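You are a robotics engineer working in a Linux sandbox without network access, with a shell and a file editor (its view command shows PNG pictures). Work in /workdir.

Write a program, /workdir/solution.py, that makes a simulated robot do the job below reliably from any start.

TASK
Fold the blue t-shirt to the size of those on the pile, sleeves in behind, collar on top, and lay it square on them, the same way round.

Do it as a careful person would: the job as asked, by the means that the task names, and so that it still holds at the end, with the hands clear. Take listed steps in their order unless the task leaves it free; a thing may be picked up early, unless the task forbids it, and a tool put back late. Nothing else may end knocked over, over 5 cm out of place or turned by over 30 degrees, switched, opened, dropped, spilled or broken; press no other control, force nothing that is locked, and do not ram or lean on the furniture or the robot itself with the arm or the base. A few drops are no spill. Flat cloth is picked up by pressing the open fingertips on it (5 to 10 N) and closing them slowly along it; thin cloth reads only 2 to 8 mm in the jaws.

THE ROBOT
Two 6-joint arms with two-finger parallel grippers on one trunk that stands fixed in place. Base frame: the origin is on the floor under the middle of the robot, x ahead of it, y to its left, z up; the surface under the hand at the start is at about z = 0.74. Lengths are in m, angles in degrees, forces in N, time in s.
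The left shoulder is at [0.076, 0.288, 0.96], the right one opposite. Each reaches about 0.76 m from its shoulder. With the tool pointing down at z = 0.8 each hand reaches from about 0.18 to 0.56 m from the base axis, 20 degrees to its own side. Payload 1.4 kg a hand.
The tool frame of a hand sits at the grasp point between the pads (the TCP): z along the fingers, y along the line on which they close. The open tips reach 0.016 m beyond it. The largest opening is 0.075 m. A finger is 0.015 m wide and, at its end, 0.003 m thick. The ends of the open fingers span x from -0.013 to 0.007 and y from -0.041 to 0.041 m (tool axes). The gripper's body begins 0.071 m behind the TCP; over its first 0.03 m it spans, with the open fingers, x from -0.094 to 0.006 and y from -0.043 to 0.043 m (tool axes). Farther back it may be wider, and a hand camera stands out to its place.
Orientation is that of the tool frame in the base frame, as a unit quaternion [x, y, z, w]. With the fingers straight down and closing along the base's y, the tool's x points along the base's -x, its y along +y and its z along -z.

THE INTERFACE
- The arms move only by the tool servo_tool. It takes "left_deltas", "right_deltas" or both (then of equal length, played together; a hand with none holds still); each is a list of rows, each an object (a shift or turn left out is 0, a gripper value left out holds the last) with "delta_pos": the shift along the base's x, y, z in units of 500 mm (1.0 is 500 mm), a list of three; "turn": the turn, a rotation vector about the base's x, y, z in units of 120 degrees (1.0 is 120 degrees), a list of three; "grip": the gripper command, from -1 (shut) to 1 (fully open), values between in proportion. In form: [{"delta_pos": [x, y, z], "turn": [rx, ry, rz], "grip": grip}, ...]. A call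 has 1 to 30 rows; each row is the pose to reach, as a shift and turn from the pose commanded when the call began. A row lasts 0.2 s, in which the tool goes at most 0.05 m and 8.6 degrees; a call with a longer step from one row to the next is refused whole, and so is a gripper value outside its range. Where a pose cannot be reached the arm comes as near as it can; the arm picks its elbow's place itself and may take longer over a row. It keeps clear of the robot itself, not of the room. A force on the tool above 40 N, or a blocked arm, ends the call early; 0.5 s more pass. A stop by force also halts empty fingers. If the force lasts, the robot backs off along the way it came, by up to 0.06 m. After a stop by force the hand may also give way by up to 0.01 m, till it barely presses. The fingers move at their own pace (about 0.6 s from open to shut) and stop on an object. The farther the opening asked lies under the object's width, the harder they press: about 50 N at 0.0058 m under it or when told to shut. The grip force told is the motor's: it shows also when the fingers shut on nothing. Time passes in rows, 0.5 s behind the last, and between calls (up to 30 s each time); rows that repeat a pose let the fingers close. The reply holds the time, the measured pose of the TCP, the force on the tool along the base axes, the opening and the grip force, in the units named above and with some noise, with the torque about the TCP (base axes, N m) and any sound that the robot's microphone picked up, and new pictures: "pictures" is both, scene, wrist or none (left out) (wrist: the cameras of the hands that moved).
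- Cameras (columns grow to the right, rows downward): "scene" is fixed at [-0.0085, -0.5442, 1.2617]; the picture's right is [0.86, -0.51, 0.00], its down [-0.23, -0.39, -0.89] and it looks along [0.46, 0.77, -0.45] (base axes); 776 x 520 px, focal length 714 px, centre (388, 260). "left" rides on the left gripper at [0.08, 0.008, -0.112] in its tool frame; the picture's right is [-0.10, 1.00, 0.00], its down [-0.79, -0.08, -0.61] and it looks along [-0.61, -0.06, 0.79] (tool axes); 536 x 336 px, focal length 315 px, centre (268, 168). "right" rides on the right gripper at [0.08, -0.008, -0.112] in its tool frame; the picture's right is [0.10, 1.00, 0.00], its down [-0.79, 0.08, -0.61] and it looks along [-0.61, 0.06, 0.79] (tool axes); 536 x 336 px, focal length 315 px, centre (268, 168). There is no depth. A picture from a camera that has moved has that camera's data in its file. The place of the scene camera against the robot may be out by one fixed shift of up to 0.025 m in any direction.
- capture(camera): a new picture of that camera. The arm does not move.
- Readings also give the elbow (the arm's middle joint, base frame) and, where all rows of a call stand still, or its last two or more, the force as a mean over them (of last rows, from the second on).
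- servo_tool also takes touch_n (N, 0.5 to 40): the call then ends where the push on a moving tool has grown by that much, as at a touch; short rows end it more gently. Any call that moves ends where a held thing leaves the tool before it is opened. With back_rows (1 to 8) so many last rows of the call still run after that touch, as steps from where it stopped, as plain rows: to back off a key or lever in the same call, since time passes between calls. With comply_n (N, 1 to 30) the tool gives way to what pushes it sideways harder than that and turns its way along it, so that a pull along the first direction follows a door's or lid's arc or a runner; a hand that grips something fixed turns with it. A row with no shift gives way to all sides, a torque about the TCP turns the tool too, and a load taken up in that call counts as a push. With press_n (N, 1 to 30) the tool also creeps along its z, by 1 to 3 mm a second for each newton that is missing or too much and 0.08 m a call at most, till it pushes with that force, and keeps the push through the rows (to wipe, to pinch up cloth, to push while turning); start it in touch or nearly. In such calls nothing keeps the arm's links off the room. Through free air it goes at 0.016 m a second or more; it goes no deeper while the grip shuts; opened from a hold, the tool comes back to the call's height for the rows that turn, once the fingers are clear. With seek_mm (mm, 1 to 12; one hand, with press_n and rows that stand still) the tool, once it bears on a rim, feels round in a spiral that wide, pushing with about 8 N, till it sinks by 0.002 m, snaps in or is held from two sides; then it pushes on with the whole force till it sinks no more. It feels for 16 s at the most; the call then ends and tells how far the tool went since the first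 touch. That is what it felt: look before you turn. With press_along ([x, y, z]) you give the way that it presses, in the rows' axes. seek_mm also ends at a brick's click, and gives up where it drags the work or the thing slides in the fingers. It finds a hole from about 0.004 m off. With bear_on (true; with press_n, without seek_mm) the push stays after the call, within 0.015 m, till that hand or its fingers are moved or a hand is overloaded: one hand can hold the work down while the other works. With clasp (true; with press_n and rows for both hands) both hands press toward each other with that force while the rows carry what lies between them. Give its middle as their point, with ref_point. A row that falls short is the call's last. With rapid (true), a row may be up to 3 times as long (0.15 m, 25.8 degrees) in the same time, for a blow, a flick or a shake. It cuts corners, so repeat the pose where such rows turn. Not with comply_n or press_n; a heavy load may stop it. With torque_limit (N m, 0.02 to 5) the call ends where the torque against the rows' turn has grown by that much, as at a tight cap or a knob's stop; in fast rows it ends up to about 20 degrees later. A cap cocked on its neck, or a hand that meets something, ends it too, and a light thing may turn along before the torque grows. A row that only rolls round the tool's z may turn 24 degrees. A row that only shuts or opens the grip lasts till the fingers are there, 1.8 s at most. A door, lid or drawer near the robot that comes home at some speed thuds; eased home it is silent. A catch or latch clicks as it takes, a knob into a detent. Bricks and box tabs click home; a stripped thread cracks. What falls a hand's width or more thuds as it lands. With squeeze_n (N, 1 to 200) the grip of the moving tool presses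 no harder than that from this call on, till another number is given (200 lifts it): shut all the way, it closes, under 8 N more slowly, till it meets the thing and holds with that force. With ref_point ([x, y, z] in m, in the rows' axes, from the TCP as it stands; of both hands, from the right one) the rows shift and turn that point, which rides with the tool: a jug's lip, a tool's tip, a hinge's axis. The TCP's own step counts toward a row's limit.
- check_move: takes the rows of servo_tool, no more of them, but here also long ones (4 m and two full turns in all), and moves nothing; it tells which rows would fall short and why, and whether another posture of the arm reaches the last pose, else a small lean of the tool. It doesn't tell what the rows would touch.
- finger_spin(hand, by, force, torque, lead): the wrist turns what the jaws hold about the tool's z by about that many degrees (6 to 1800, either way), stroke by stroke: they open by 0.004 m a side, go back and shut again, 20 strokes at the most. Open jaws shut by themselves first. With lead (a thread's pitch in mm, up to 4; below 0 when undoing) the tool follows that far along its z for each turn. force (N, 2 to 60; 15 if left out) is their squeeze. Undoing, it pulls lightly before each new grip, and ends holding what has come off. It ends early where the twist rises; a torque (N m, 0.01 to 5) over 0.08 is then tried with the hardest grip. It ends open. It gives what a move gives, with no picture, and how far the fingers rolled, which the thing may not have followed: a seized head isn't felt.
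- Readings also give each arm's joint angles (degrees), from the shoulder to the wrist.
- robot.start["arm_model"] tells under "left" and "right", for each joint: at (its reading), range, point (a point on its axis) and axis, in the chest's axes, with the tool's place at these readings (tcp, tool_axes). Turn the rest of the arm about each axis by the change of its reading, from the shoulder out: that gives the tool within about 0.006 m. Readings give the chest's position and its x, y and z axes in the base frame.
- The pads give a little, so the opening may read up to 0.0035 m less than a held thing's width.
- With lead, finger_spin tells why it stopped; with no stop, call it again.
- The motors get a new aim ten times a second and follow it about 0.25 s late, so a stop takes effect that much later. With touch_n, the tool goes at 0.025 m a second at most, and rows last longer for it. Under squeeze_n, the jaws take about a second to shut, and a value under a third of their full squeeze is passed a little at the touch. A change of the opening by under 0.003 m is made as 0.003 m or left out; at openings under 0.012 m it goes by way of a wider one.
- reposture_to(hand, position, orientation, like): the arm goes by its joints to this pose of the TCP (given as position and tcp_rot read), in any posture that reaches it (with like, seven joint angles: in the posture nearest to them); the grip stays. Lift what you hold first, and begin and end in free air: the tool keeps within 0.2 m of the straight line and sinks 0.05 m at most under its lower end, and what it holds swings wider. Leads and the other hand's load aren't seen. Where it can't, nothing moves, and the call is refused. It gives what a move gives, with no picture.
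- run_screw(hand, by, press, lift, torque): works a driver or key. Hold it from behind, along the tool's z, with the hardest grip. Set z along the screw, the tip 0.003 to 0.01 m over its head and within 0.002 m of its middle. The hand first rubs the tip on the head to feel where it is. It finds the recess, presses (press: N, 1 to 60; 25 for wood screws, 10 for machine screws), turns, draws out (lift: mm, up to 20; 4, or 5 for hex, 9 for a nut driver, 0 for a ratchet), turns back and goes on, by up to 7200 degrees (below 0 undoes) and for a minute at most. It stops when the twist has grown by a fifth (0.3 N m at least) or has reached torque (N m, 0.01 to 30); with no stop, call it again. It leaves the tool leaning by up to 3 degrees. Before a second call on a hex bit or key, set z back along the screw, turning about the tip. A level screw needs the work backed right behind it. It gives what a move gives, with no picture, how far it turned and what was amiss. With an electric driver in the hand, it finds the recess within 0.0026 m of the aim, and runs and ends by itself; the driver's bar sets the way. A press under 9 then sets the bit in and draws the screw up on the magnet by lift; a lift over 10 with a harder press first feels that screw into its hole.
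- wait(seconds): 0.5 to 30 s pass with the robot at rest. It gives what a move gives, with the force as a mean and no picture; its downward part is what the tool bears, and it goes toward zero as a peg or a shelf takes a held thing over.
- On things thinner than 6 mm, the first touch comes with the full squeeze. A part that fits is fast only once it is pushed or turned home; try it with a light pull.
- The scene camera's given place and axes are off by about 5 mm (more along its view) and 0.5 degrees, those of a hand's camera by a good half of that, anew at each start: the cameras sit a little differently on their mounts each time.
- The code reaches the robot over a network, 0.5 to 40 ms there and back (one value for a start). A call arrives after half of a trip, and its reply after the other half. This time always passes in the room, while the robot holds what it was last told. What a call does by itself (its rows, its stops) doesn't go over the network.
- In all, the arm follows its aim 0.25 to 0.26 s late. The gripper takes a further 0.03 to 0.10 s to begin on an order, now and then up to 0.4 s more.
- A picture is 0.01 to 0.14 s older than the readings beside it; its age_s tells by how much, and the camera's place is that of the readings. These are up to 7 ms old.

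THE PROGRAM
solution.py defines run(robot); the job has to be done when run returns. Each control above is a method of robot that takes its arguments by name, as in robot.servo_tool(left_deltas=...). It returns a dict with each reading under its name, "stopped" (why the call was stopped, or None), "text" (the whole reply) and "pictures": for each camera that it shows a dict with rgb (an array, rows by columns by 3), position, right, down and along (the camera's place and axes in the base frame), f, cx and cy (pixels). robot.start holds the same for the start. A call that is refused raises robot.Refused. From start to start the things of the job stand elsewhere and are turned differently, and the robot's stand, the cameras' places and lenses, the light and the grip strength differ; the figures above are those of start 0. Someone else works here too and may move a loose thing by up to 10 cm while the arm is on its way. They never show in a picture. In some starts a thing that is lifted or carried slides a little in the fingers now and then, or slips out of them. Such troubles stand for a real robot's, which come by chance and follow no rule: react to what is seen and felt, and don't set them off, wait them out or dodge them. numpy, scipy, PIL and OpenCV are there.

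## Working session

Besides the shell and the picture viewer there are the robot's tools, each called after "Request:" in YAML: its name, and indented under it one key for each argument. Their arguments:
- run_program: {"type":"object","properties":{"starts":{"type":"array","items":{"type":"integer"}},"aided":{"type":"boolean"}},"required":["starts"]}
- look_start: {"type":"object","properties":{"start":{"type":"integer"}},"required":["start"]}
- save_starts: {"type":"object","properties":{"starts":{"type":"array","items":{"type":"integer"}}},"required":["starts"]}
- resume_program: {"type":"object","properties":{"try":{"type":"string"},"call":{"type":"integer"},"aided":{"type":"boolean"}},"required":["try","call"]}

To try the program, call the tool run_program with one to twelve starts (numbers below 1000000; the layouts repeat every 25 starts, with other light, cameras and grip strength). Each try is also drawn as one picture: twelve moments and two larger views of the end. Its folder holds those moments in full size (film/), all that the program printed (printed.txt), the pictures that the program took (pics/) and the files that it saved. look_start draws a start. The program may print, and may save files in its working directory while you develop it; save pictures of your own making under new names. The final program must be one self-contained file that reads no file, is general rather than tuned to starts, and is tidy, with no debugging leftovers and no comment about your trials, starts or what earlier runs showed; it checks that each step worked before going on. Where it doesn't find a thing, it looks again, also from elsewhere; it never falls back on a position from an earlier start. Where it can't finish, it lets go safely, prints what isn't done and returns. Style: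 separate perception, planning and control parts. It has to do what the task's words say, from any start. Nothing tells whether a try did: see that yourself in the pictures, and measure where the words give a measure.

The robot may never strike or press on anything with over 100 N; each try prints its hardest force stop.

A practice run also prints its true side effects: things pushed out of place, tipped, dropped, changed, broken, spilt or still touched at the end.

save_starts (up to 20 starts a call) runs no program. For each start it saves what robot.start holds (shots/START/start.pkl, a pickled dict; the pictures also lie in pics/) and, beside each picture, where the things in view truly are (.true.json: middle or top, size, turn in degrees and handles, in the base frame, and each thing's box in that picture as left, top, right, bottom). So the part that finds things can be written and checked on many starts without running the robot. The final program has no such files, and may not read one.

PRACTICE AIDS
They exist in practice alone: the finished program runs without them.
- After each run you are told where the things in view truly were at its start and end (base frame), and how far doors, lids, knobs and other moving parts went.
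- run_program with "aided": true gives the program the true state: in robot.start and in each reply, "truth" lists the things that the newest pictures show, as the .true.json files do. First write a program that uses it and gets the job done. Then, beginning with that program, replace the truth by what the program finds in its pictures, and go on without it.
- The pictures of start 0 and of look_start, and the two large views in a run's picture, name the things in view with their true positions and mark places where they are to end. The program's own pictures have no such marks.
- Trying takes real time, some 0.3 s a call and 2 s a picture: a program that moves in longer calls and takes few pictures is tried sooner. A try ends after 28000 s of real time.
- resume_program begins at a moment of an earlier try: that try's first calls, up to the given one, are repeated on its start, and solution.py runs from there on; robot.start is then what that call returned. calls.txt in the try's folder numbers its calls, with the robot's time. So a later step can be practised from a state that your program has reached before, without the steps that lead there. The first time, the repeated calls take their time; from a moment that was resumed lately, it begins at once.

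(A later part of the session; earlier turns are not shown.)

View /workdir/v/a.png

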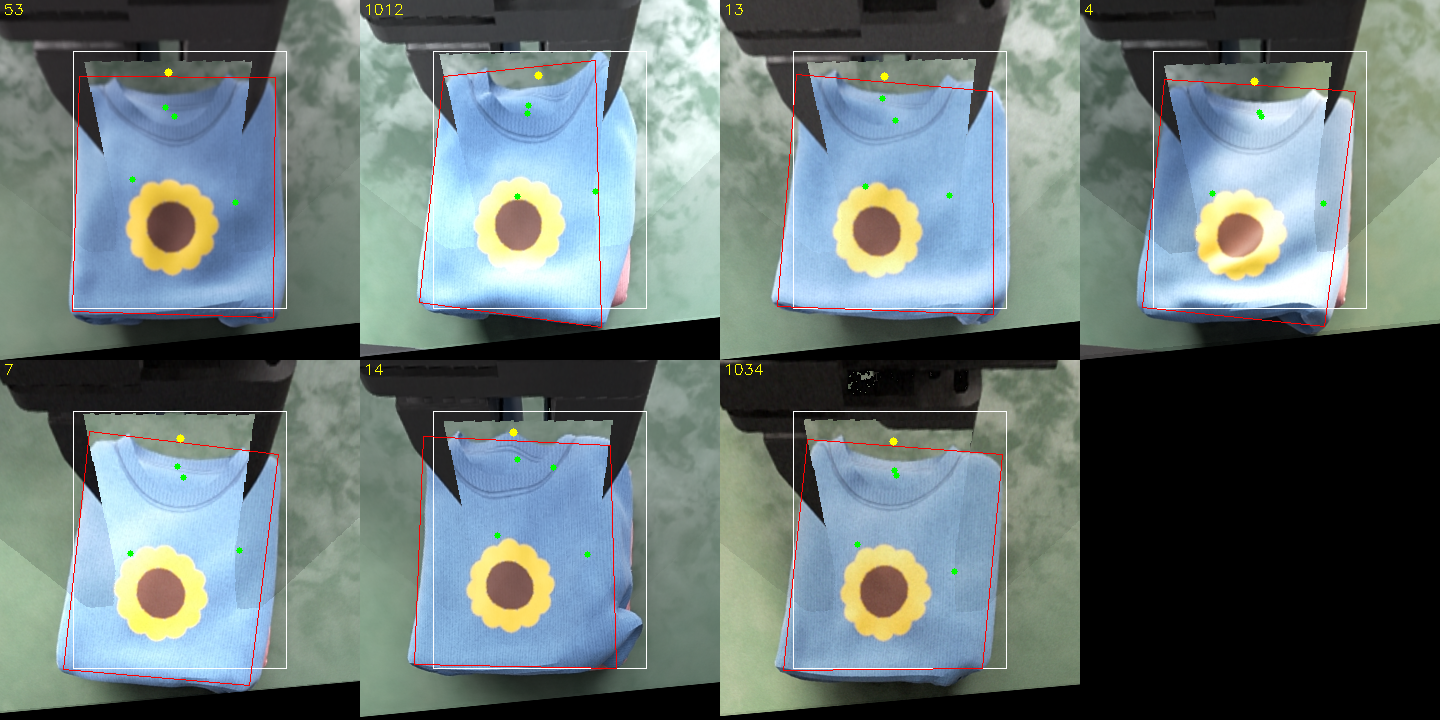

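```bash
cd /workdir && cat src/a_geometry.py src/b_perception.py
```

```text
"""Fold the blue t-shirt and lay it on the pile.

The shirt is folded by hanging it from a fold line and laying it down again, first across
(hem half behind), then lengthwise (sleeves behind). The second lay is made straight onto the
pile. Both hands are needed for it, so the pile is slid to where both reach, and back afterwards.

Parts: geometry, perception, planning, control, job. Lengths are in m, angles in degrees.
"""
import re
from typing import NamedTuple

import cv2
import numpy as np
from scipy.linalg import block_diag
from scipy.ndimage import gaussian_filter1d, map_coordinates, minimum_filter1d
from scipy.spatial.transform import Rotation


class Unfinished(Exception):
    """The job cannot go on; the message says why."""


# ======================================================================================
# Geometry
# ======================================================================================

HANDS = ("left", "right")
TABLE = 0.74
UP = np.array([0.0, 0.0, 1.0])
TIP = 0.016                                   # from the TCP to the fingertips
WIDE_OPEN = 0.075
SHOULDER = {"left": np.array([0.06, 0.3, 0.96]), "right": np.array([0.06, -0.3, 0.96])}
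UPPER_ARM, FOREARM, WRIST_LINK = 0.264, 0.2523, 0.0738
WRIST_TO_TIP = np.array([0.0435, 0.0, 0.1827])    # tool axes
ELBOW_BEND = 13.77                            # the forearm's crank at a reading of zero


def heading(angle):
    return np.array([np.cos(np.radians(angle)), np.sin(np.radians(angle))])


def bearing(direction):
    return float(np.degrees(np.arctan2(direction[1], direction[0])))


def turn(vector):
    return Rotation.from_rotvec(vector, degrees=True).as_matrix()


def turn_between(a, b):
    return Rotation.from_matrix(b @ a.T).as_rotvec(degrees=True)


class Frame(NamedTuple):
    """Where a garment lies: u runs towards its collar, v to the left of that."""
    x: float
    y: float
    angle: float

    @property
    def xy(self):
        return np.array([self.x, self.y])

    @property
    def axes(self):
        return np.array([heading(self.angle), heading(self.angle + 90)])

    def world(self, points):
        return self.xy + np.asarray(points) @ self.axes

    def local(self, points):
        return (np.asarray(points) - self.xy) @ self.axes.T

    def shifted(self, u, v=0.0):
        return Frame(*self.world((u, v)), self.angle)

    def distance(self, other, span=0.15):
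        """How far a point within `span` of the origin moves between the two frames."""
        return np.linalg.norm(self.xy - other.xy) + span * np.radians(abs(self.angle - other.angle))


class Pose(NamedTuple):
    """A hand: the point between its fingertips and the tool's axes as columns."""
    tip: np.ndarray
    rot: np.ndarray

    def moved(self, shift, rotation=(0, 0, 0)):
        return Pose(self.tip + shift, turn(rotation) @ self.rot)

    def towards(self, other, distance, angle):
        shift, rotation = other.tip - self.tip, turn_between(self.rot, other.rot)
        return self.moved(shift * distance / max(np.linalg.norm(shift), distance, 1e-9),
                          rotation * angle / max(np.linalg.norm(rotation), angle, 1e-9))


def hand_pose(xy, height, yaw, tilt=(0, 0)):
    """Fingers down, camera looking along `yaw`, tips swung out by the level vector `tilt`."""
    rot = turn([tilt[1], -tilt[0], 0]) @ turn([0, 0, yaw]) @ np.diag([-1.0, 1.0, -1.0])
    return Pose(np.array([xy[0], xy[1], TABLE + height]), rot)


def read_pose(reading, hand):
    rot = Rotation.from_quat(reading[hand + "_tcp_rot"]).as_matrix()
    return Pose(np.array(reading[hand + "_position"]) + TIP * rot[:, 2], rot)


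class Posture:
    """The joints of an arm at a pose: their angles, axes and lever on the fingertips."""

    def __init__(self, hand, pose):
        base, along = SHOULDER[hand], pose.rot[:, 2]
        wrist = pose.tip - pose.rot @ WRIST_TO_TIP
        azimuth = bearing(wrist - base)
        out, self.side = np.append(heading(azimuth), 0), np.append(heading(azimuth + 90), 0)
        pitch = np.arctan2(along @ out, along[2]) % (2 * np.pi)
        link = np.sin(pitch) * out + np.cos(pitch) * UP
        shoulder, knuckle = base + 0.02 * out, wrist - WRIST_LINK * link
        span = knuckle - shoulder
        self.stretch = np.linalg.norm(span)
        bend = np.arccos(np.clip((self.stretch ** 2 - UPPER_ARM ** 2 - FOREARM ** 2)
                                 / (2 * UPPER_ARM * FOREARM), -1, 1))
        lift = (np.arctan2(span @ out, span[2])
                - np.arctan2(FOREARM * np.sin(bend), UPPER_ARM + FOREARM * np.cos(bend)))
        elbow = shoulder + UPPER_ARM * (np.sin(lift) * out + np.cos(lift) * UP)
        swing = np.cross(link, self.side)
        self.elbow = np.degrees(bend) + ELBOW_BEND
        self.wrist = np.degrees(pitch - lift) - self.elbow
        self.roll = bearing([-swing @ pose.rot[:, 0], swing @ pose.rot[:, 1]])
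        self.axes = np.array([UP, self.side, self.side, self.side, swing, along])
        self.levers = np.cross(self.axes, pose.tip - [base, shoulder, elbow, knuckle, wrist, wrist])

    @property
    def reachable(self):
        return self.stretch < 0.497 and self.wrist < 83 and self.elbow < 170

    def effect(self, changes):
        """Shift and turn of the fingertips for small changes of the joint angles."""
        return np.radians(changes) @ self.levers, changes @ self.axes


# ======================================================================================
# Perception
# ======================================================================================

def mirrored(half):
    """A whole outline from its left half, which runs from the near edge to the collar."""
    return np.array(half + [(u, -v, *rest) for u, v, *rest in half[::-1] if v], float)


class Shape:
    """What a garment looks like from above, in its own frame.

    The outline's points are u, v and height; `firm` tells which of them keep their place and
    `slack` how well. `top` is the height of the upper face, `badge` the u of its printed flower.
    """
    BADGE_RADIUS = 0.0383

    def __init__(self, name, colour, outline, top, slack, badge=None, firm=lambda u, v: True):
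        self.name, self.colour, self.outline = name, colour, outline[:, :2]
        self.top, self.slack, self.badge = top, slack, badge
        marks = []                                    # u, v, height, direction of the edge
        for a, b in zip(outline, np.roll(outline, -1, 0)):
            count = max(1, int(np.linalg.norm(b - a) / 0.008))
            points = a + np.outer((np.arange(count) + 0.5) / count, b - a)
            marks += [(*point, *heading(bearing(b - a))) for point in points if firm(*point[:2])]
        if badge is not None:
            marks += [(*((badge, 0) + self.BADGE_RADIUS * heading(angle)), top, *heading(angle + 90))
                      for angle in np.linspace(0, 360, 32, endpoint=False)]
        self.marks = np.array(marks)
        self.middle = (outline[:, 0].min() + outline[:, 0].max()) / 2

    def edge(self, frame, along=0.0):
        """Points on the edges of the colour, which lies to the right of their direction."""
        return np.c_[frame.world(self.marks[:, :2] + along * self.marks[:, 3:]), TABLE + self.marks[:, 2]]

    def template(self, angle, cell):
        """Positive on the garment, negative round it and on its print; centred on its middle."""
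        frame = Frame(0, 0, angle).shifted(-self.middle)
        outline = frame.world(self.outline) / cell
        half = int(np.abs(outline).max()) + 9
        inside = np.zeros((2 * half + 1,) * 2, np.uint8)
        cv2.fillPoly(inside, [np.round(outline + half).astype(np.int32)], 1)
        template = np.where(inside, 1.0, -1.5) * cv2.dilate(inside, np.ones((15, 15), np.uint8))
        if self.badge is not None:
            centre = np.round(frame.world((self.badge, 0)) / cell + half).astype(int)
            cv2.circle(template, tuple(centre.tolist()), round(self.BADGE_RADIUS / cell), -3.0, -1)
        return template.astype(np.float32)


SHIRT_OUTLINE = [(u, v, 0.0035) for u, v in [(0, 0.1674), (0.265, 0.168), (0.2487, 0.206), (0.3435, 0.265),
                                             (0.4016, 0.1656), (0.44, 0.07), (0.449, 0.058), (0.435, 0)]]
HALVED_OUTLINE = [(u, v, 0.007) for u, v in [(0, 0.165), (0.03, 0.195), (0.125, 0.22), (0.2, 0.16),
                                             (0.218, 0.069), (0.227, 0.059), (0.214, 0)]]
PILE_OUTLINE = [(-0.1126, 0.05, 0.03), (-0.1027, 0.086, 0.032), (0.088, 0.0936, 0.0325),
                (0.099, 0.059, 0.034), (0.113, 0.0535, 0.0245), (0.1, 0, 0.022)]
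PILE_HEIGHT, PILE_WIDTH, PILE_LENGTH = 0.042, 0.189, 0.229
# The seams round the collar, from its middle: two in front and two at the back of the neck.
COLLAR_SEAMS = [[(0.033, 0.063), (0.013, 0.057), (-0.007, 0.047), (-0.025, 0.028), (-0.031, 0.014), (-0.033, 0)],
                [(-0.004, 0.044), (-0.019, 0.028), (-0.0255, 0.014), (-0.0275, 0)],
                [(0.023, 0.04), (0.02, 0.02), (0.019, 0)], [(0.017, 0.036), (0.014, 0.02), (0.013, 0)]]

FLAT_SHIRT = Shape("the blue t-shirt", "blue", mirrored(SHIRT_OUTLINE), 0.0035, 0.002, badge=0.293)
HALVED_SHIRT = Shape("the half-folded t-shirt", "blue", mirrored(HALVED_OUTLINE), 0.013, 0.005,
                     badge=0.07, firm=lambda u, v: u < 0.01 and abs(v) < 0.13)
PILE = Shape("the pile", "pink", mirrored(PILE_OUTLINE), 0.033, 0.002)
COLLAR_ON_HALVED, COLLAR_ON_PACKET = 0.181, 0.065      # u of the collar's middle
PACKET_HEIGHT = 0.056                                  # the folded shirt's edge on the pile


class Calibration:
    """How the arms and their cameras differ from the readings, as a Gaussian belief.

    For each hand: six joint offsets, a shift of the whole arm, and the camera's turn and shift
    on its mount. Straight ahead of its shoulder a hand is very nearly where it is read to be.
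    """
    SPREAD = np.array([0.6, 0.5, 0.5, 3.5, 2, 4] + [0.03] * 3 + [0.35] * 3 + [0.0025] * 3)
    DRIFT = np.array([0.05] * 6 + [0] * 9)
    AHEAD_SPREAD = 0.003

    def __init__(self):
        blocks = []
        for hand in HANDS:
            ahead = Posture(hand, hand_pose((0.47, SHOULDER[hand][1]), 0.1, 0))
            tip = np.c_[np.radians(ahead.levers).T, np.eye(3), np.zeros((3, 6))] / self.AHEAD_SPREAD
            blocks.append(np.linalg.inv(np.diag(self.SPREAD ** -2) + tip.T @ tip))
        self.covariance = block_diag(*blocks)
        self.mean = np.zeros(len(self.covariance))

    @staticmethod
    def part(hand):
        return np.arange(15) + 15 * HANDS.index(hand)

    def of(self, hand):
        return self.mean[self.part(hand)]

    def error(self, hand, pose):
        """Shift and turn from where a hand is read to be to where it is."""
        shift, rotation = Posture(hand, pose).effect(self.of(hand)[:6])
        return shift + self.of(hand)[6:9], rotation

    def truly(self, hand, pose):
        return pose.moved(*self.error(hand, pose))

    def reading(self, hand, pose):
        """What a hand reads when it truly is at the pose."""
        guess = pose
        for _ in range(2):
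            guess = pose.moved(*np.negative(self.error(hand, guess)))
        return guess

    def learn(self, mean, covariance):
        self.mean, self.covariance = mean, covariance + np.diag(np.tile(self.DRIFT, 2) ** 2)


class View:
    """One picture of a hand's camera."""
    FINGER = np.array([(0.007, 0, 0.016), (-0.013, 0, 0.016), (0.007, 0.0035, 0.016),
                       (0.006, 0, -0.071), (-0.07, 0, -0.071), (0.006, 0.0285, -0.06)])
    PALM = np.array([(0.006, 0.12, -0.062), (0.006, -0.12, -0.062), (-0.09, 0.14, -0.1), (-0.09, -0.14, -0.1)])

    def __init__(self, reading, hand):
        picture = reading["pictures"][hand]
        self.hand, self.pose = hand, read_pose(reading, hand)
        self.posture = Posture(hand, self.pose)
        self.eye = np.array(picture["position"])
        self.axes = np.array([picture["right"], picture["down"], picture["along"]])
        self.focal, self.centre = picture["f"], np.array([picture["cx"], picture["cy"]])
        rgb = cv2.GaussianBlur(picture["rgb"].astype(np.float32), (0, 0), 0.8)
        gripper = self._gripper(rgb.shape[:2], reading[hand + "_finger_gap"])
        self.clear = 1.0 - cv2.dilate(gripper, np.ones((23, 23), np.uint8))
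        self.clear[[0, -1]] = self.clear[:, [0, -1]] = 0
        red, green, blue = np.moveaxis(np.log(rgb + 4), 2, 0)
        self.contrast = {"blue": blue - 0.75 * green, "pink": red - 0.75 * green}
        blueness = blue - 0.5 * (green + red)
        blueness -= np.clip(np.median(blueness[gripper > 0]), -0.1, 0.1)
        tints = {"blue": np.tanh((blueness - 0.16) / 0.1),
                 "pink": np.tanh((red + 0.7 * blue - 1.7 * green - 0.08) / 0.08)}
        burnt = {"blue": rgb[..., 2] > 250, "pink": rgb[..., 0] > 250}
        self.evidence = {c: np.where(burnt[c], np.maximum(tints[c], 0), tints[c]) for c in tints}
        lines = cv2.morphologyEx(red, cv2.MORPH_BLACKHAT, np.ones((9, 9), np.uint8))
        cloth = cv2.erode((self.evidence["blue"] >= 0).astype(np.uint8), np.ones((5, 5), np.uint8))
        self.evidence["seam"] = np.tanh(lines / 0.15) * cloth

    def _gripper(self, size, gap):
        mask = np.zeros(size, np.uint8)
        finger = self.FINGER + (0, gap / 2, 0)
        for part in (finger, finger * (1, -1, 1), self.PALM):
            pixels = self.project(self.pose.tip + (part - (0, 0, TIP)) @ self.pose.rot.T, np.zeros(15))
            cv2.fillConvexPoly(mask, cv2.convexHull(pixels.astype(np.int32)), 1)
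        return mask

    def camera(self, errors, wobble=0.0):
        """The camera's true place and axes, given this arm's part of the calibration."""
        shift, rotation = self.posture.effect(errors[:6])
        swing = turn(rotation + wobble)
        eye = self.pose.tip + shift + errors[6:9] + swing @ (self.eye - self.pose.tip + self.pose.rot @ errors[12:])
        return eye, self.axes @ (swing @ turn(self.pose.rot @ errors[9:12])).T

    def project(self, points, errors, wobble=0.0):
        eye, axes = self.camera(errors, wobble)
        local = (points - eye) @ axes.T
        return self.centre + self.focal * local[..., :2] / np.maximum(local[..., 2:], 1e-3)

    @staticmethod
    def sample(image, pixels, order=1):
        return map_coordinates(image, [pixels[..., 1] - 0.5, pixels[..., 0] - 0.5], order=order)

    def edges(self, colour, pixels, normals, window):
        """For each pixel: is it in sight, does the colour end within the window, and how far out."""
        steps = np.arange(-window - 4, window + 5)
        probes = pixels[:, None] + steps[None, :, None] * normals[:, None]
        drop = -gaussian_filter1d(self.sample(self.contrast[colour], probes), 1.3, axis=1, order=1)
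        clear = minimum_filter1d(self.sample(self.clear, probes, 0), 7, axis=1)
        drop, clear, steps = (drop * clear)[:, 3:-3], clear[:, 3:-3], steps[3:-3]
        best = 1 + drop[:, 1:-1].argmax(1)
        before, peak, after = (drop[np.arange(len(drop)), best + k] for k in (-1, 0, 1))
        offset = steps[best] + 0.5 * (before - after) / np.minimum(before - 2 * peak + after, -1e-6)
        in_sight = clear[:, window + 1] > 0
        found = in_sight & (peak > 0.022) & (np.minimum(before, after) > 0) & (peak >= np.maximum(before, after))
        return in_sight, found, np.where(found, offset, 0.0)


def evidence_map(views, calibration, colour, places, height):
    """How much the given places look like that colour: 1 surely, -1 surely not, 0 unseen."""
    points = np.dstack([places, np.full(places.shape[:2], TABLE + height)])
    total, seen = np.zeros(places.shape[:2]), np.zeros(places.shape[:2])
    for view in views:
        pixels = view.project(points, calibration.of(view.hand))
        clear = view.sample(view.clear, pixels, 0)
        total += clear * view.sample(view.evidence[colour], pixels)
        seen += clear
    return (total / np.maximum(seen, 1)).astype(np.float32)


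def search(shape, views, calibration, near=None, cell=0.005):
    """The rough frame of a shape on the table, preferring places near an earlier frame, or None."""
    places = np.dstack(np.meshgrid(np.arange(0.1, 0.9, cell), np.arange(-0.8, 0.7, cell)))
    evidence = evidence_map(views, calibration, shape.colour, places, shape.top)
    evidence = np.maximum(evidence, 0.25 * evidence)      # the colour counts for more than its absence
    pull, ahead = 0.0, 0.0
    if near is not None:
        pull, ahead = np.linalg.norm(places - near.world((shape.middle, 0)), axis=2) / 0.1, near.angle
    best = (0.05, None)
    for angle in ahead + np.arange(-45, 46, 3):
        template = shape.template(angle, cell)
        score = cv2.filter2D(evidence, -1, template, borderType=cv2.BORDER_CONSTANT) / np.abs(template).sum()
        score = score - 0.02 * (pull + abs(angle - ahead) / 45)
        cell_index = np.unravel_index(score.argmax(), score.shape)
        if score[cell_index] > best[0]:
            best = (score[cell_index], Frame(*places[cell_index], angle).shifted(-shape.middle))
    return best[1]


class Sighting(NamedTuple):
    frame: Frame
    support: float          # share of the outline in sight that lies on an edge
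    spread: float           # how well the frame is pinned down
    mean: np.ndarray        # the calibration that goes with the frame
    covariance: np.ndarray


def fit(shape, frame, views, calibration, adjust):
    """Lay the shape's outline on the edges in the views; with `adjust` the calibration may give."""
    prior = np.r_[frame, calibration.mean, np.zeros(3 * len(views))]
    arms = slice(3, 3 + len(calibration.mean))      # the state: frame, calibration, each view's wobble
    information = block_diag(np.diag(np.array([0.03, 0.03, 8]) ** -2),
                             np.linalg.inv(calibration.covariance) * (1 if adjust else 1e8),
                             np.eye(3 * len(views)) / 0.25 ** 2)
    state = prior.copy()
    for window in (36, 28, 20, 12, 8, 5, 4, 4):
        rows, offsets, sighted = [], [], 0
        for number, view in enumerate(views):
            own = np.r_[0:3, arms.start + calibration.part(view.hand), arms.stop + 3 * number + np.arange(3)]

            def outline(values, along=0.0):
                return view.project(shape.edge(Frame(*values[:3]), along), values[3:-3], values[-3:])

            pixels = outline(state[own])
            along = outline(state[own], 0.002) - pixels
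            normals = along[:, ::-1] * (1, -1) / (np.linalg.norm(along, axis=1, keepdims=True) + 1e-9)
            distance = np.linalg.norm(shape.edge(Frame(*state[:3])) - view.eye, axis=1)
            noise = np.hypot(1.5, shape.slack * view.focal / distance)
            in_sight, found, offset = view.edges(shape.colour, pixels, normals, max(window, int(2 * noise.mean())))
            slopes = np.zeros((len(pixels), len(state)))
            for index, nudge in zip(own, 1e-6 * np.eye(len(own))):
                slopes[:, index] = ((outline(state[own] + nudge) - pixels) * normals).sum(1) / 1e-6
            rows.append((slopes / noise[:, None])[found])
            offsets.append((offset / noise)[found])
            sighted += in_sight.sum()
        rows, offsets, step = np.vstack(rows), np.concatenate(offsets), np.zeros(len(state))
        for _ in range(6):
            weights = 1 / (1 + ((offsets - rows @ step) / (window / 6)) ** 2)
            hessian = rows.T @ (rows * weights[:, None]) + information
            step = np.linalg.solve(hessian, rows.T @ (offsets * weights) + information @ (prior - state))
        state += step
    support = (np.abs(offsets - rows @ step) < 1).sum() / max(sighted, 40)
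    spreads = np.sqrt(np.diag(np.linalg.inv(hessian[:3, :3])))
    spread = np.hypot(*spreads[:2]) + 0.15 * np.radians(spreads[2])
    return Sighting(Frame(*state[:3]), support, spread, state[arms], np.linalg.inv(hessian)[arms, arms])


def locate(shape, views, calibration, near=None, adjust=False):
    """The frame of a shape in the views, or None where they don't show it clearly."""
    starts = [start for start in (search(shape, views, calibration, near), near) if start]
    if not starts:
        return None
    best = max((fit(shape, start, views, calibration, adjust) for start in starts), key=lambda s: s.support)
    inside = best.frame.world(np.linspace(shape.outline, (shape.middle, 0), 12)[1:7])
    colour = evidence_map(views, calibration, shape.colour, inside, shape.top).mean()
    if best.support < 0.5 or best.spread > 0.008 or colour < -0.1:
        return None
    if adjust:
        calibration.learn(best.mean, best.covariance)
    return best.frame


def find_collar(views, calibration, near, height, reach=0.05, cell=0.001):
    """The frame of the collar's middle within `reach` of a guess, or None where its seams don't show."""
    def fine_lines(image):
        return cv2.GaussianBlur(image, (0, 0), 0.0016 / cell) - cv2.GaussianBlur(image, (0, 0), 0.006 / cell)

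    half = np.round(np.array([0.05, 0.075]) / cell).astype(int)
    u, v = (cell * np.arange(-size, size + 1) for size in half + round(reach / cell))
    places = near.world(np.dstack(np.meshgrid(u, v)))
    evidence = fine_lines(evidence_map(views, calibration, "seam", places, height))
    best = (0.3, None)
    for angle in range(-18, 19, 3):
        template = np.zeros(2 * half[::-1] + 1, np.float32)
        for seam in COLLAR_SEAMS:
            points = Frame(0, 0, angle).world(mirrored(seam)) / cell + half
            cv2.polylines(template, [np.round(points).astype(np.int32)], False, 1.0, 2)
        score = cv2.matchTemplate(evidence + 1e-4, fine_lines(template), cv2.TM_CCORR_NORMED)
        row, column = np.unravel_index(score.argmax(), score.shape)
        if score[row, column] > best[0]:
            best = (score[row, column], Frame(*places[row + half[1], column + half[0]], near.angle + angle))
    return best[1]


def overhang(views, calibration, pile, cell=0.003):
    """How far the blue cloth on the pile reaches beyond its far, near, left and right edge, or None."""
    steps = np.arange(-0.3, 0.3, cell)
    local = np.dstack(np.meshgrid(steps, steps))
    blue = evidence_map(views, calibration, "blue", pile.world(local), PACKET_HEIGHT) > 0.3
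    blue = cv2.morphologyEx(blue.astype(np.uint8), cv2.MORPH_OPEN, np.ones((3, 3), np.uint8))
    labels = cv2.connectedComponents(blue)[1]
    on_pile = labels[(np.abs(local) < (PILE_LENGTH / 2, PILE_WIDTH / 2)).all(2) & (blue > 0)]
    cloth = local[np.isin(labels, on_pile)]
    if not len(cloth):
        return None
    (far, left), (near, right) = cloth.max(0), -cloth.min(0)
    return np.array([far, near, left, right]) - np.repeat([PILE_LENGTH, PILE_WIDTH], 2) / 2
```

```bash
cd /workdir && cat src/c_planning.py src/d_control.py src/z_hook.py; cat build.sh
```

```text
# ======================================================================================
# Planning
# ======================================================================================
# A move is a dict {hand: Pose}; a path is a list of moves.

REST = {"left": hand_pose((0.27, 0.32), 0.24, -10, (10, 0)),
        "right": hand_pose((0.27, -0.32), 0.24, 0, (10, 0))}
MOST_ROLL, MOST_LEAN = 108, 70

HALF_FOLD_AT = 0.218              # from the hem
HALF_FOLD_GRIP = 0.143            # to either side of the middle
RELEASE_DRAG = 0.025              # how far the half-folded shirt follows the fingers as they leave
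SIDE_FOLD_AT = 0.09               # to the left of the middle
SIDE_FOLD_GRIP = (0.02, -0.008)   # beyond the first fold, and beyond the collar's middle
STATION = (0.33, -0.14)           # where both hands reach the pile best
MOST_SLANT = 0.45                 # of a push on the pile's side


def raised(move, height):
    return {hand: pose.moved(UP * height) for hand, pose in move.items()}


def step_count(a, b, step, angle_step=7):
    return max(1, *(int(np.ceil(max(np.linalg.norm(a[hand].tip - b[hand].tip) / step,
                                    np.linalg.norm(turn_between(a[hand].rot, b[hand].rot)) / angle_step)))
                    for hand in b))


def line(a, b, step, angle_step=7):
    """The straight path from one move to the next, without the first."""
    count = step_count(a, b, step, angle_step)
    return [{hand: a[hand].moved((b[hand].tip - a[hand].tip) * share, turn_between(a[hand].rot, b[hand].rot) * share)
             for hand in b} for share in np.arange(1, count + 1) / count]


def between(hand, a, b, share):
    """A pose on the way between two others, with the wrist's roll changing evenly, clear of its stops."""
    axis = np.cross(a.rot[:, 2], b.rot[:, 2])
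    pose = a.moved(share * (b.tip - a.tip), share * np.degrees(axis))
    roll = np.interp(share, (0, 1), [Posture(hand, end).roll for end in (a, b)])
    for _ in range(3):
        pose = pose.moved(0, (roll - Posture(hand, pose).roll) * pose.rot[:, 2])
    return pose


def reachable(hand, pose, calibration):
    return Posture(hand, pose).reachable and Posture(hand, calibration.reading(hand, pose)).reachable


def within_reach(hand, poses, calibration):
    """The same fingertip path, with the hand gradually leaning and rolling where the arm needs it."""
    def ramped(needs):
        index = np.arange(len(needs))
        return (np.asarray(needs) - 3 * np.abs(index[:, None] - index)).max(1)

    def leaning(pose, angle):
        return pose.moved(0, -angle * Posture(hand, pose).side)

    leans = [next((a for a in range(0, MOST_LEAN, 2) if reachable(hand, leaning(p, a), calibration)), MOST_LEAN)
             for p in poses]
    poses = [leaning(p, a) for p, a in zip(poses, ramped(leans))]
    rolls = np.array([Posture(hand, calibration.reading(hand, p)).roll for p in poses])
    way = np.sign(rolls[np.abs(rolls).argmax()])
    excess = ramped(np.maximum(way * rolls - MOST_ROLL, 0))
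    return [p.moved(0, -way * a * p.rot[:, 2]) for p, a in zip(poses, excess)]


def stance(hand, xy, yaw, calibration, least):
    """The smallest change of yaw, and then the smallest pitch, that lets a hand press at a place."""
    for change in sorted(range(-40, 41, 5), key=abs):
        for pitch in range(least, 46):
            tilt = pitch * heading(yaw + change)
            if all(reachable(hand, hand_pose(xy, h, yaw + change, tilt), calibration) for h in (-0.02, 0.03)):
                return change, pitch
    raise Unfinished(f"the {hand} hand cannot reach the t-shirt")


def viewpoint(hand, xy, height=0.42, ray=36):
    """A pose that shows a place between the open fingers, from as nearly overhead as can be."""
    target = np.array([*xy, TABLE])
    azimuth = bearing(target - SHOULDER[hand])
    cos, sin = heading(ray)
    for back in np.arange(0, 0.45, 0.03):
        for lower in (0, 0.03, 0.06):
            eye = target + (height - lower) * UP - back * np.append(heading(azimuth), 0)
            sight = (target - eye) / np.linalg.norm(target - eye)
            for across in (90, 75, 60, 45, 30):
                closing = np.append(heading(azimuth + 90 + (across if hand == "right" else -across)), 0)
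                closing = closing - sight * (closing @ sight)
                closing /= np.linalg.norm(closing)
                behind = np.cross(closing, sight)
                rot = np.column_stack([cos * behind - sin * sight, closing, sin * behind + cos * sight])
                pose = Pose(eye - rot @ (0.08, 0, -0.112 - TIP), rot)
                posture = Posture(hand, pose)
                if posture.reachable and abs(posture.roll) < MOST_ROLL:
                    return pose
    return REST[hand]


class Hold(NamedTuple):
    """Both hands on one fold line, which runs along `angle` from the right hand to the left.

    Yaws count from that line; a pitch swings the tips along the hand's yaw, a lean to the
    right of the line. `rise` is how much higher the right hand is than the left.
    """
    x: float
    y: float
    angle: float
    height: float
    span: float
    left_yaw: float
    right_yaw: float
    left_pitch: float
    right_pitch: float
    left_lean: float = 0.0
    right_lean: float = 0.0
    rise: float = 0.0

    def move(self):
        move = {}
        for hand, side, yaw, pitch, lean in (("left", 1, self.left_yaw, self.left_pitch, self.left_lean),
                                             ("right", -1, self.right_yaw, self.right_pitch, self.right_lean)):
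            xy = (self.x, self.y) + side * self.span / 2 * heading(self.angle)
            tilt = pitch * heading(self.angle + yaw) + lean * heading(self.angle - 90)
            move[hand] = hand_pose(xy, self.height - side * self.rise / 2, self.angle + yaw, tilt)
        return move


def through(holds, step):
    """The path through a row of holds, without the first; the hands keep their distance."""
    path = []
    for a, b in zip(holds, holds[1:]):
        count = step_count(a.move(), b.move(), step)
        path += [Hold(*values).move() for values in np.linspace(a, b, count + 1)[1:]]
    return path


def half_fold_grip(shirt, calibration):
    """The hands on the flat shirt's waist line, facing each other."""
    left, right = shirt.world([(HALF_FOLD_AT, HALF_FOLD_GRIP), (HALF_FOLD_AT, -HALF_FOLD_GRIP)])
    left_yaw, left_pitch = stance("left", left, shirt.angle - 90, calibration, 10)
    right_yaw, right_pitch = stance("right", right, shirt.angle + 90, calibration, 10)
    return Hold(*(left + right) / 2, shirt.angle + 90, 0, 2 * HALF_FOLD_GRIP,
                left_yaw - 180, right_yaw, left_pitch, right_pitch)


def half_fold_paths(grip, target):
    """Hang the shirt from its waist, then draw it down so that it trails out, face up, at the target."""
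    span = grip.span + 0.006

    def over(u, height, lean):
        return Hold(*target.world((u, 0)), target.angle + 90, height, span, -180, -10, 10, 12, lean, lean)

    top = over(0.21, 0.24, 20)
    carry = [grip, grip._replace(height=0.05, span=span - 0.002),
             grip._replace(height=0.24, span=span, left_lean=10, right_lean=10), top]
    lay = [top, over(0.19, 0.19, 25), over(0.10, 0.10, 25), over(0.04, 0.045, 20), over(0, 0.022, 10)]
    return through(carry, 0.03), through(lay, 0.025)


def side_fold_grip(halved, collar, calibration):
    """The hands one behind the other on the line where the left sleeve is to turn under."""
    near = halved.world((SIDE_FOLD_GRIP[0], SIDE_FOLD_AT))
    far = halved.world(halved.local(collar.xy) + (SIDE_FOLD_GRIP[1], SIDE_FOLD_AT))
    angle = bearing(far - near)
    left_yaw, left_pitch = stance("left", far, angle - 10, calibration, 5)
    right_yaw, right_pitch = stance("right", near, angle, calibration, 28)
    return Hold(*(near + far) / 2, angle, 0.003, np.linalg.norm(far - near),
                left_yaw - 10, right_yaw, left_pitch, right_pitch)


LAY = dict(u=-0.018, v=0.046, width=0.138, rise=0.03, skew=0.0, arc=0.62, start=-0.012, twist=0.0)


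def side_fold_paths(grip, pile):
    """Hang the shirt over the pile and lay it in an S: out to the right, and back over itself.

    The long right flap goes down first and ends up underneath; the short left one hangs
    inside the second stroke, so both sleeves are behind the front panel.
    """
    span, end = grip.span + 0.004, pile.shifted(LAY["u"], LAY["v"])
    width, rise, skew, arc = LAY["width"], LAY["rise"], LAY["skew"], LAY["arc"]

    def over(right, height, rise=0.0, lean=15):
        ahead = skew * rise / LAY["rise"]
        return Hold(*end.world((ahead, -right)), pile.angle + LAY["twist"], PILE_HEIGHT + height, span, -20, 0, 5, 8, 20, -lean, rise)

    top, out = over(LAY["start"], 0.345, rise), width + 0.015
    carry = [grip, grip._replace(height=0.05),
             grip._replace(height=0.36, span=span, left_lean=10, right_lean=-10), top]
    lay = [top, over(LAY["start"], 0.325, rise), over(out, width, rise),
           over(out * (1 - arc), width * arc + 0.005), over(0.025, 0.045, lean=10), over(0, 0.026, lean=5)]
    return through(carry, 0.03), through(lay, 0.02)


def pile_hover(hand, pile):
    """A hand a little above the pile, much as it will stand to lay the shirt, with the pile in its view."""
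    u, v, yaw, pitch = {"left": (-0.04, 0.06, -35, 5), "right": (-0.085, 0, 0, -6)}[hand]
    return {hand: hand_pose(pile.world((u, v)), 0.15, pile.angle + yaw, pitch * heading(pile.angle + yaw))}


def half_fold_place(pile):
    """Where to lay the half-folded shirt: aslant beside the pile, no farther left than the right hand reaches."""
    return Frame(0.42, np.clip(0.0, pile.y + 0.31, pile.y + 0.485), 50)


def pile_station(pile, halved):
    """Where to slide the pile to: as near to the left arm as the half-folded shirt allows."""
    corners = mirrored([(0, 0.165), (0.03, 0.205), (0.125, 0.23), (0.19, 0.137)])
    rim = halved.world(np.vstack(np.linspace(corners, np.roll(corners, -1, 0), 30)))
    for y in np.arange(STATION[1], pile.y, -0.004):
        slant = MOST_SLANT * (y - pile.y)
        station = pile._replace(x=np.clip(STATION[0], pile.x - slant, pile.x + slant), y=y)
        gaps = [np.abs(Frame(*frame).local(rim)) - (0.09, PILE_WIDTH / 2) for frame in np.linspace(pile, station, 12)]
        if np.max(gaps, axis=2).min() > 0.01:
            return station
    return pile


def pusher(pile, course, gap, height):
    """The right hand's open fingertips beside the pile, to push it along a course (in its frame).

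    Pushing to the right, with the shirt on top, the fingers lean well away from its edge.
    """
    way = 1 if course[1] > 0 else -1
    slant = np.clip(course[0] / max(abs(course[1]), 0.01), -MOST_SLANT, MOST_SLANT)
    xy = pile.world((0.004 - slant * PILE_WIDTH / 2, -way * (PILE_WIDTH / 2 + 0.004 + gap)))
    return {"right": hand_pose(xy, height, pile.angle - 90 * way, (8 if way > 0 else -18) * pile.axes[1])}


# ======================================================================================
# Control
# ======================================================================================

class Arms:
    """Moves the hands through true poses, allowing for the calibration and the soft joints."""
    STIFFNESS = np.array([80, 72, 80, 20, 30, 30.0])      # N m per radian
    EMPTY = 0.001                                         # a smaller opening has no cloth in it
    SHORT_ROW = re.compile(r"(\w+) hand out of reach.*?row (\d+).*?short by ([\d.]+) m and ([\d.]+)")

    def __init__(self, robot, calibration):
        self.robot, self.calibration, self.reading = robot, calibration, robot.start
        self.sent = {hand: read_pose(robot.start, hand) for hand in HANDS}

    # ---- state

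    def aim(self, hands=HANDS):
        return {hand: self.calibration.truly(hand, self.sent[hand]) for hand in hands}

    def where(self, hand):
        return self.calibration.truly(hand, read_pose(self.reading, hand))

    def distance(self, move):
        return max(np.linalg.norm(self.where(hand).tip - pose.tip) for hand, pose in move.items())

    def gap(self, hand):
        return self.reading[hand + "_finger_gap"]

    def holds(self, hand):
        return self.EMPTY < self.gap(hand) < 0.015

    def push_down(self, hand):
        return self.reading.get(hand + "_mean force", self.reading[hand + "_wrist_force"])[2]

    def view(self, hand):
        return View({**self.reading, "pictures": self.robot.capture(camera=hand)["pictures"]}, hand)

    # ---- calls

    def _commands(self, path, ease):
        """The poses to command so that the fingertips truly follow the path."""
        columns = {}
        for hand in path[0]:
            poses = [move[hand] for move in path]
            poses = within_reach(hand, poses, self.calibration) if ease else poses
            columns[hand] = [self.calibration.reading(hand, pose) for pose in poses]
        commands, last = [], self.sent
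        for poses in zip(*columns.values()):
            move = dict(zip(columns, poses))
            commands += line(last, move, 0.045, 8)
            last = move
        return commands

    def _call(self, commands, openings=()):
        """One call of servo_tool; gives how many of its rows are behind the hands, 0 if they are held up."""
        rows = {}
        for hand in commands[0]:
            start = self.sent[hand]
            rows[hand + "_deltas"] = [
                {"delta_pos": ((pose.tip - start.tip - TIP * (pose.rot - start.rot)[:, 2]) / 0.5).tolist(),
                 "turn": (turn_between(start.rot, pose.rot) / 120).tolist()}
                for pose in (move[hand] for move in commands)]
            for row, opening in zip(rows[hand + "_deltas"], openings):
                row["grip"] = 2 * float(opening) / WIDE_OPEN - 1
        self.reading = self.robot.servo_tool(**rows)
        if self.reading["stopped"]:
            self.sent.update({hand: read_pose(self.reading, hand) for hand in commands[0]})
            return 0
        short = self.SHORT_ROW.findall(self.reading["text"])      # such a row is the call's last
        done = min([int(row) for _, row, _, _ in short] + [len(commands)])
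        self.sent.update(commands[done - 1])
        for hand, _, distance, angle in short:
            self.sent[hand] = self.sent[hand].towards(read_pose(self.reading, hand), float(distance), float(angle))
        return done if all(float(distance) < 0.03 for _, _, distance, _ in short) else 0

    def _resync(self, hands):
        """In free air a hand stands where it was sent; where it doesn't, the robot has changed its aim."""
        for hand in hands:
            pose, sent = read_pose(self.reading, hand), self.sent[hand]
            if np.linalg.norm(pose.tip - sent.tip) > 0.012 or np.linalg.norm(turn_between(pose.rot, sent.rot)) > 4:
                self.sent[hand] = pose

    def follow(self, path, opening=None, settle=0, ease=True):
        """Run along a path; tells whether it got to the end."""
        commands = self._commands(path, ease)
        commands += commands[-1:] * settle
        openings = [] if opening is None else [opening] * 30
        while commands:
            lead = line(self.sent, commands[0], 0.046, 8.2)
            done = self._call((lead + commands[1:])[:30], openings)
            if not done:
                return False
            commands = commands[max(1, done + 1 - len(lead)):]
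        return True

    def go(self, *moves, step=0.04, **options):
        """Straight through the given moves; tells whether it got to the end."""
        path, last = [], self.aim()
        for move in moves:
            path += line(last, move, step)
            last = move
        return self.follow(path, **options)

    def grip(self, hands, opening):
        self._call([{hand: self.sent[hand] for hand in hands}], [opening])

    # ---- with empty hands

    def fly(self, move):
        """Through free air, above everything on the table; tells whether the open hands arrived."""
        def above(poses):
            return {hand: pose.moved(UP * max(0, TABLE + 0.16 - pose.tip[2])) for hand, pose in poses.items()}

        for _ in range(2):
            start, end = above(self.aim(move)), above(move)
            way = [{hand: between(hand, start[hand], end[hand], share) for hand in move} for share in (1 / 3, 2 / 3)]
            self.go(start, *way, end, move, opening=WIDE_OPEN, settle=1)
            self._resync(move)
            if self.distance(move) < 0.015:
                return True
        return False

    def rest(self, *hands):
        for hand in hands:
            if self.distance({hand: REST[hand]}) > 0.03:
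                self.fly({hand: REST[hand]})

    def push(self, pile, goal):
        """From above the pile: slide it sideways to the goal; tells whether nothing was in the way."""
        course = pile.local(goal.xy)
        gap = 0.025 if course[1] > 0 else 0.04
        down = (self.go(pusher(pile, course, gap, 0.12), pusher(pile, course, gap, 0.03))
                and self.go(pusher(pile, course, gap, 0.011), step=0.01, settle=1)
                and self.where("right").tip[2] < TABLE + 0.025)
        done = down and self.go(pusher(pile, course, 0, 0.011), pusher(goal, course, 0, 0.011), step=0.015, settle=1)
        clear = {"right": self.aim()["right"].moved(np.append(-0.025 * np.sign(course[1]) * pile.axes[1], 0.01))}
        self.go(clear, raised(clear, 0.14))
        return done

    # ---- with cloth

    def _pressing(self, move, forces):
        """The aim beyond a touch at which the soft joints yield so as to press straight down."""
        aim = {}
        for hand, pose in move.items():
            posture = Posture(hand, pose)
            aim[hand] = pose.moved(*posture.effect(-np.degrees(forces[hand] * posture.levers[:, 2] / self.STIFFNESS)))
        return aim

    def pinch(self, move, opening, force):
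        """Press the open fingertips on the cloth and close them slowly along it."""
        touch = {hand: p.moved(UP * max(-0.007 * p.rot[2, 0], 0.013 * p.rot[2, 0])) for hand, p in move.items()}
        forces = dict.fromkeys(move, force)
        self.go(raised(touch, 0.02), step=0.03, opening=opening, ease=False)
        self.go(touch, self._pressing(touch, forces), step=0.007, settle=3, ease=False)
        for _ in range(2):
            missing = {hand: force - self.push_down(hand) for hand in move}
            if max(missing.values()) < 1.5:
                break
            forces = {hand: forces[hand] + np.clip(missing[hand], 0, 4) for hand in move}
            self.go(self._pressing(touch, forces), step=0.007, settle=3, ease=False)
        aim = {hand: self.sent[hand] for hand in move}
        rows = [raised(aim, 0.0003 * (row % 2)) for row in range(7)]      # moving rows keep their pace
        if self._call(rows, np.linspace(opening, 0.008, 8)[1:]) < len(rows):
            self._call(line(self.sent, aim, 0.01))
        self.grip(move, 0.0)

    def carry(self, path, settle):
        """Follow a path with the cloth in both hands; gives the part that is left when one loses it."""
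        for _ in range(3):
            arrived = self.follow(path, settle=settle)
            self._resync(HANDS)
            if arrived:
                return []
            path = path[int(np.argmin([self.distance(move) for move in path])):]
            if not all(map(self.holds, HANDS)):
                break
        return path

    def release(self, direction, floor, length):
        """Open a little and draw the fingers out of the fold, smoothing its edge down as they go."""
        self.grip(HANDS, 0.02)
        start = self.aim()
        stroke = [{hand: Pose(np.append(p.tip[:2] + out * direction, TABLE + floor + height), p.rot)
                   for hand, p in start.items()} for out, height in ((0.02, 0.018), (0.035, 0.009), (length, 0.009))]
        self.go(*stroke, step=0.012)
        self.go(raised(stroke[-1], 0.06), raised(stroke[-1], 0.16))

    def let_go(self):
        """Set down whatever the hands still hold, open them and lift them clear."""
        holding = [hand for hand in HANDS if self.holds(hand)]
        if holding:
            lowest = min(pose.tip[2] for pose in self.aim(holding).values())
            self.go(raised(self.aim(), min(0, TABLE + PILE_HEIGHT + 0.04 - lowest)), step=0.02)
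        self.grip(HANDS, 0.03)
        self.go(raised(self.aim(), 0.06), step=0.02)




# ---- development hook
import os, sys, time, pickle, traceback
np.set_printoptions(suppress=True, linewidth=200, precision=1)
def log(*a):
    with open('log.txt', 'a') as f: print(*a, file=f)
TRUTH = {}; REC = []; T0 = time.time()
def note(reading):
    for o in reading.get('truth') or []:
        for k in ('blue', 'pink', 'cream'):
            if k in o['name']: TRUTH[k] = o
_call = Arms._call
def call(s, commands, openings=()):
    ok = _call(s, commands, openings); L = s.reading; s.n = getattr(s, 'n', 0) + 1
    names = [f.name for f in traceback.extract_stack()[:-1] if f.name not in ('follow', 'go', '<module>', 'run', '<genexpr>', '<listcomp>', '_run_code', '_run_module_as_main')][-3:]
    t = '#%d t=%.0f %s' % (s.n, L['time_s'], '.'.join(names))
    for h in commands[0]:
        p = read_pose(L, h); t += ' | %s %s e%s %.1fd Fz %.1f gap %.4f %.0fN' % (h[0], (s.where(h).tip * 1000 - (0, 0, 740)).round(), ((p.tip - s.sent[h].tip) * 1000).round(), np.linalg.norm(turn_between(p.rot, s.sent[h].rot)), s.push_down(h), s.gap(h), L[h + '_grasp_force'])
    log(' '.join(t.split()))
    for l in L['text'].split('\n'):
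        if not l.startswith(('left_', 'right_', 'chest', 'time_s', 'left joints allow', 'right joints allow', 'pictures', 'stops so')): log('  >>', l)
    return ok
Arms._call = call
_view = Arms.view
def view(s, hand):
    L = s.robot.capture(camera=hand); note(L); L = {**s.reading, 'pictures': L['pictures']}; v = View(L, hand); v.index = len(REC)
    REC.append(dict(hand=hand, reading=L, mean=s.calibration.mean.copy(), cov=s.calibration.covariance.copy(), truth=dict(TRUTH), by=[f.name for f in traceback.extract_stack()[-5:-1]])); return v
Arms.view = view
_fit = fit; FITS = []
def fit(*a):
    g = _fit(*a); FITS.append(g); return g
_locate = locate
def locate(shape, views, calibration, near=None, adjust=False):
    FITS.clear(); f = _locate(shape, views, calibration, near, adjust); t = ''
    if not FITS: log('LOC', shape.name, [getattr(v, 'index', -1) for v in views], 'NOTHING'); return f
    g = max(FITS, key=lambda s: s.support)
    if shape is FLAT_SHIRT and 'blue' in TRUTH:
        c = np.array(TRUTH['blue']['own_corners'])[:, :2]; hem = (c[0] + c[1]) / 2; T = Frame(*hem, bearing(TRUTH['blue']['neck'][:2] - hem))
        t = 'err %s %.1f' % (T.local(g.frame.world((.22, 0))) * 1000 - (220, 0), g.frame.angle - T.angle)
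    if shape is PILE and 'pink' in TRUTH: t = 'err %s %.1f' % ((g.frame.xy - TRUTH['pink']['centre'][:2]) * 1000, g.frame.angle - TRUTH['pink']['yaw'] - 90)
    if shape is HALVED_SHIRT and 'blue' in TRUTH: t = 'neck %s' % (g.frame.local(TRUTH['blue']['neck'][:2]) * 1000)
    log('LOC', shape.name, [getattr(v, 'index', -1) for v in views], 'ok' if f else 'NONE', '(%.3f %.3f %.1f)' % g.frame, 'sup %.2f spread %.1f' % (g.support, g.spread * 1000), t)
    if adjust and f: log('   cal', *[x for h in HANDS for x in (calibration.of(h)[:6], calibration.of(h)[6:9] * 1000, calibration.of(h)[12:] * 1000)])
    return f
_collar = find_collar
def find_collar(views, calibration, near, height):
    c = _collar(views, calibration, near, height)
    log('COL', [v.index for v in views], *([near.local(c.xy) * 1000, c.angle - near.angle] if c else ['NONE']), *(['neck', c.local(TRUTH['blue']['neck'][:2]) * 1000] if c and 'blue' in TRUTH else [])); return c
_overhang = overhang
def overhang(views, calibration, pile):
    o = _overhang(views, calibration, pile); log('OVER', [v.index for v in views], None if o is None else o * 1000, 'pile', '(%.4f %.4f %.1f)' % pile, 'true', TRUTH.get('pink', {}).get('centre')); return o
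_run = run
def run(robot):
    st = int(os.getcwd().split('start')[-1].split('_')[0]); note(robot.start)
    if st in VARS: log('VAR', VARS[st])
    for k, x in VARS.get(st, {}).items():
        if k in LAY: LAY[k] = x
        else: globals()[k] = x
    try: _run(robot)
    except Exception: log(traceback.format_exc()); print('EXC')
    pickle.dump(REC, open('rec.pkl', 'wb')); log('wall %.0f' % (time.time() - T0))
#!/bin/sh
cd /workdir
if [ "$1" = final ]; then cat src/[a-e]_*.py > solution.py; else cat src/[a-e]_*.py src/y_vars.py src/z_hook.py > solution.py; fi
python -c "import solution"
```

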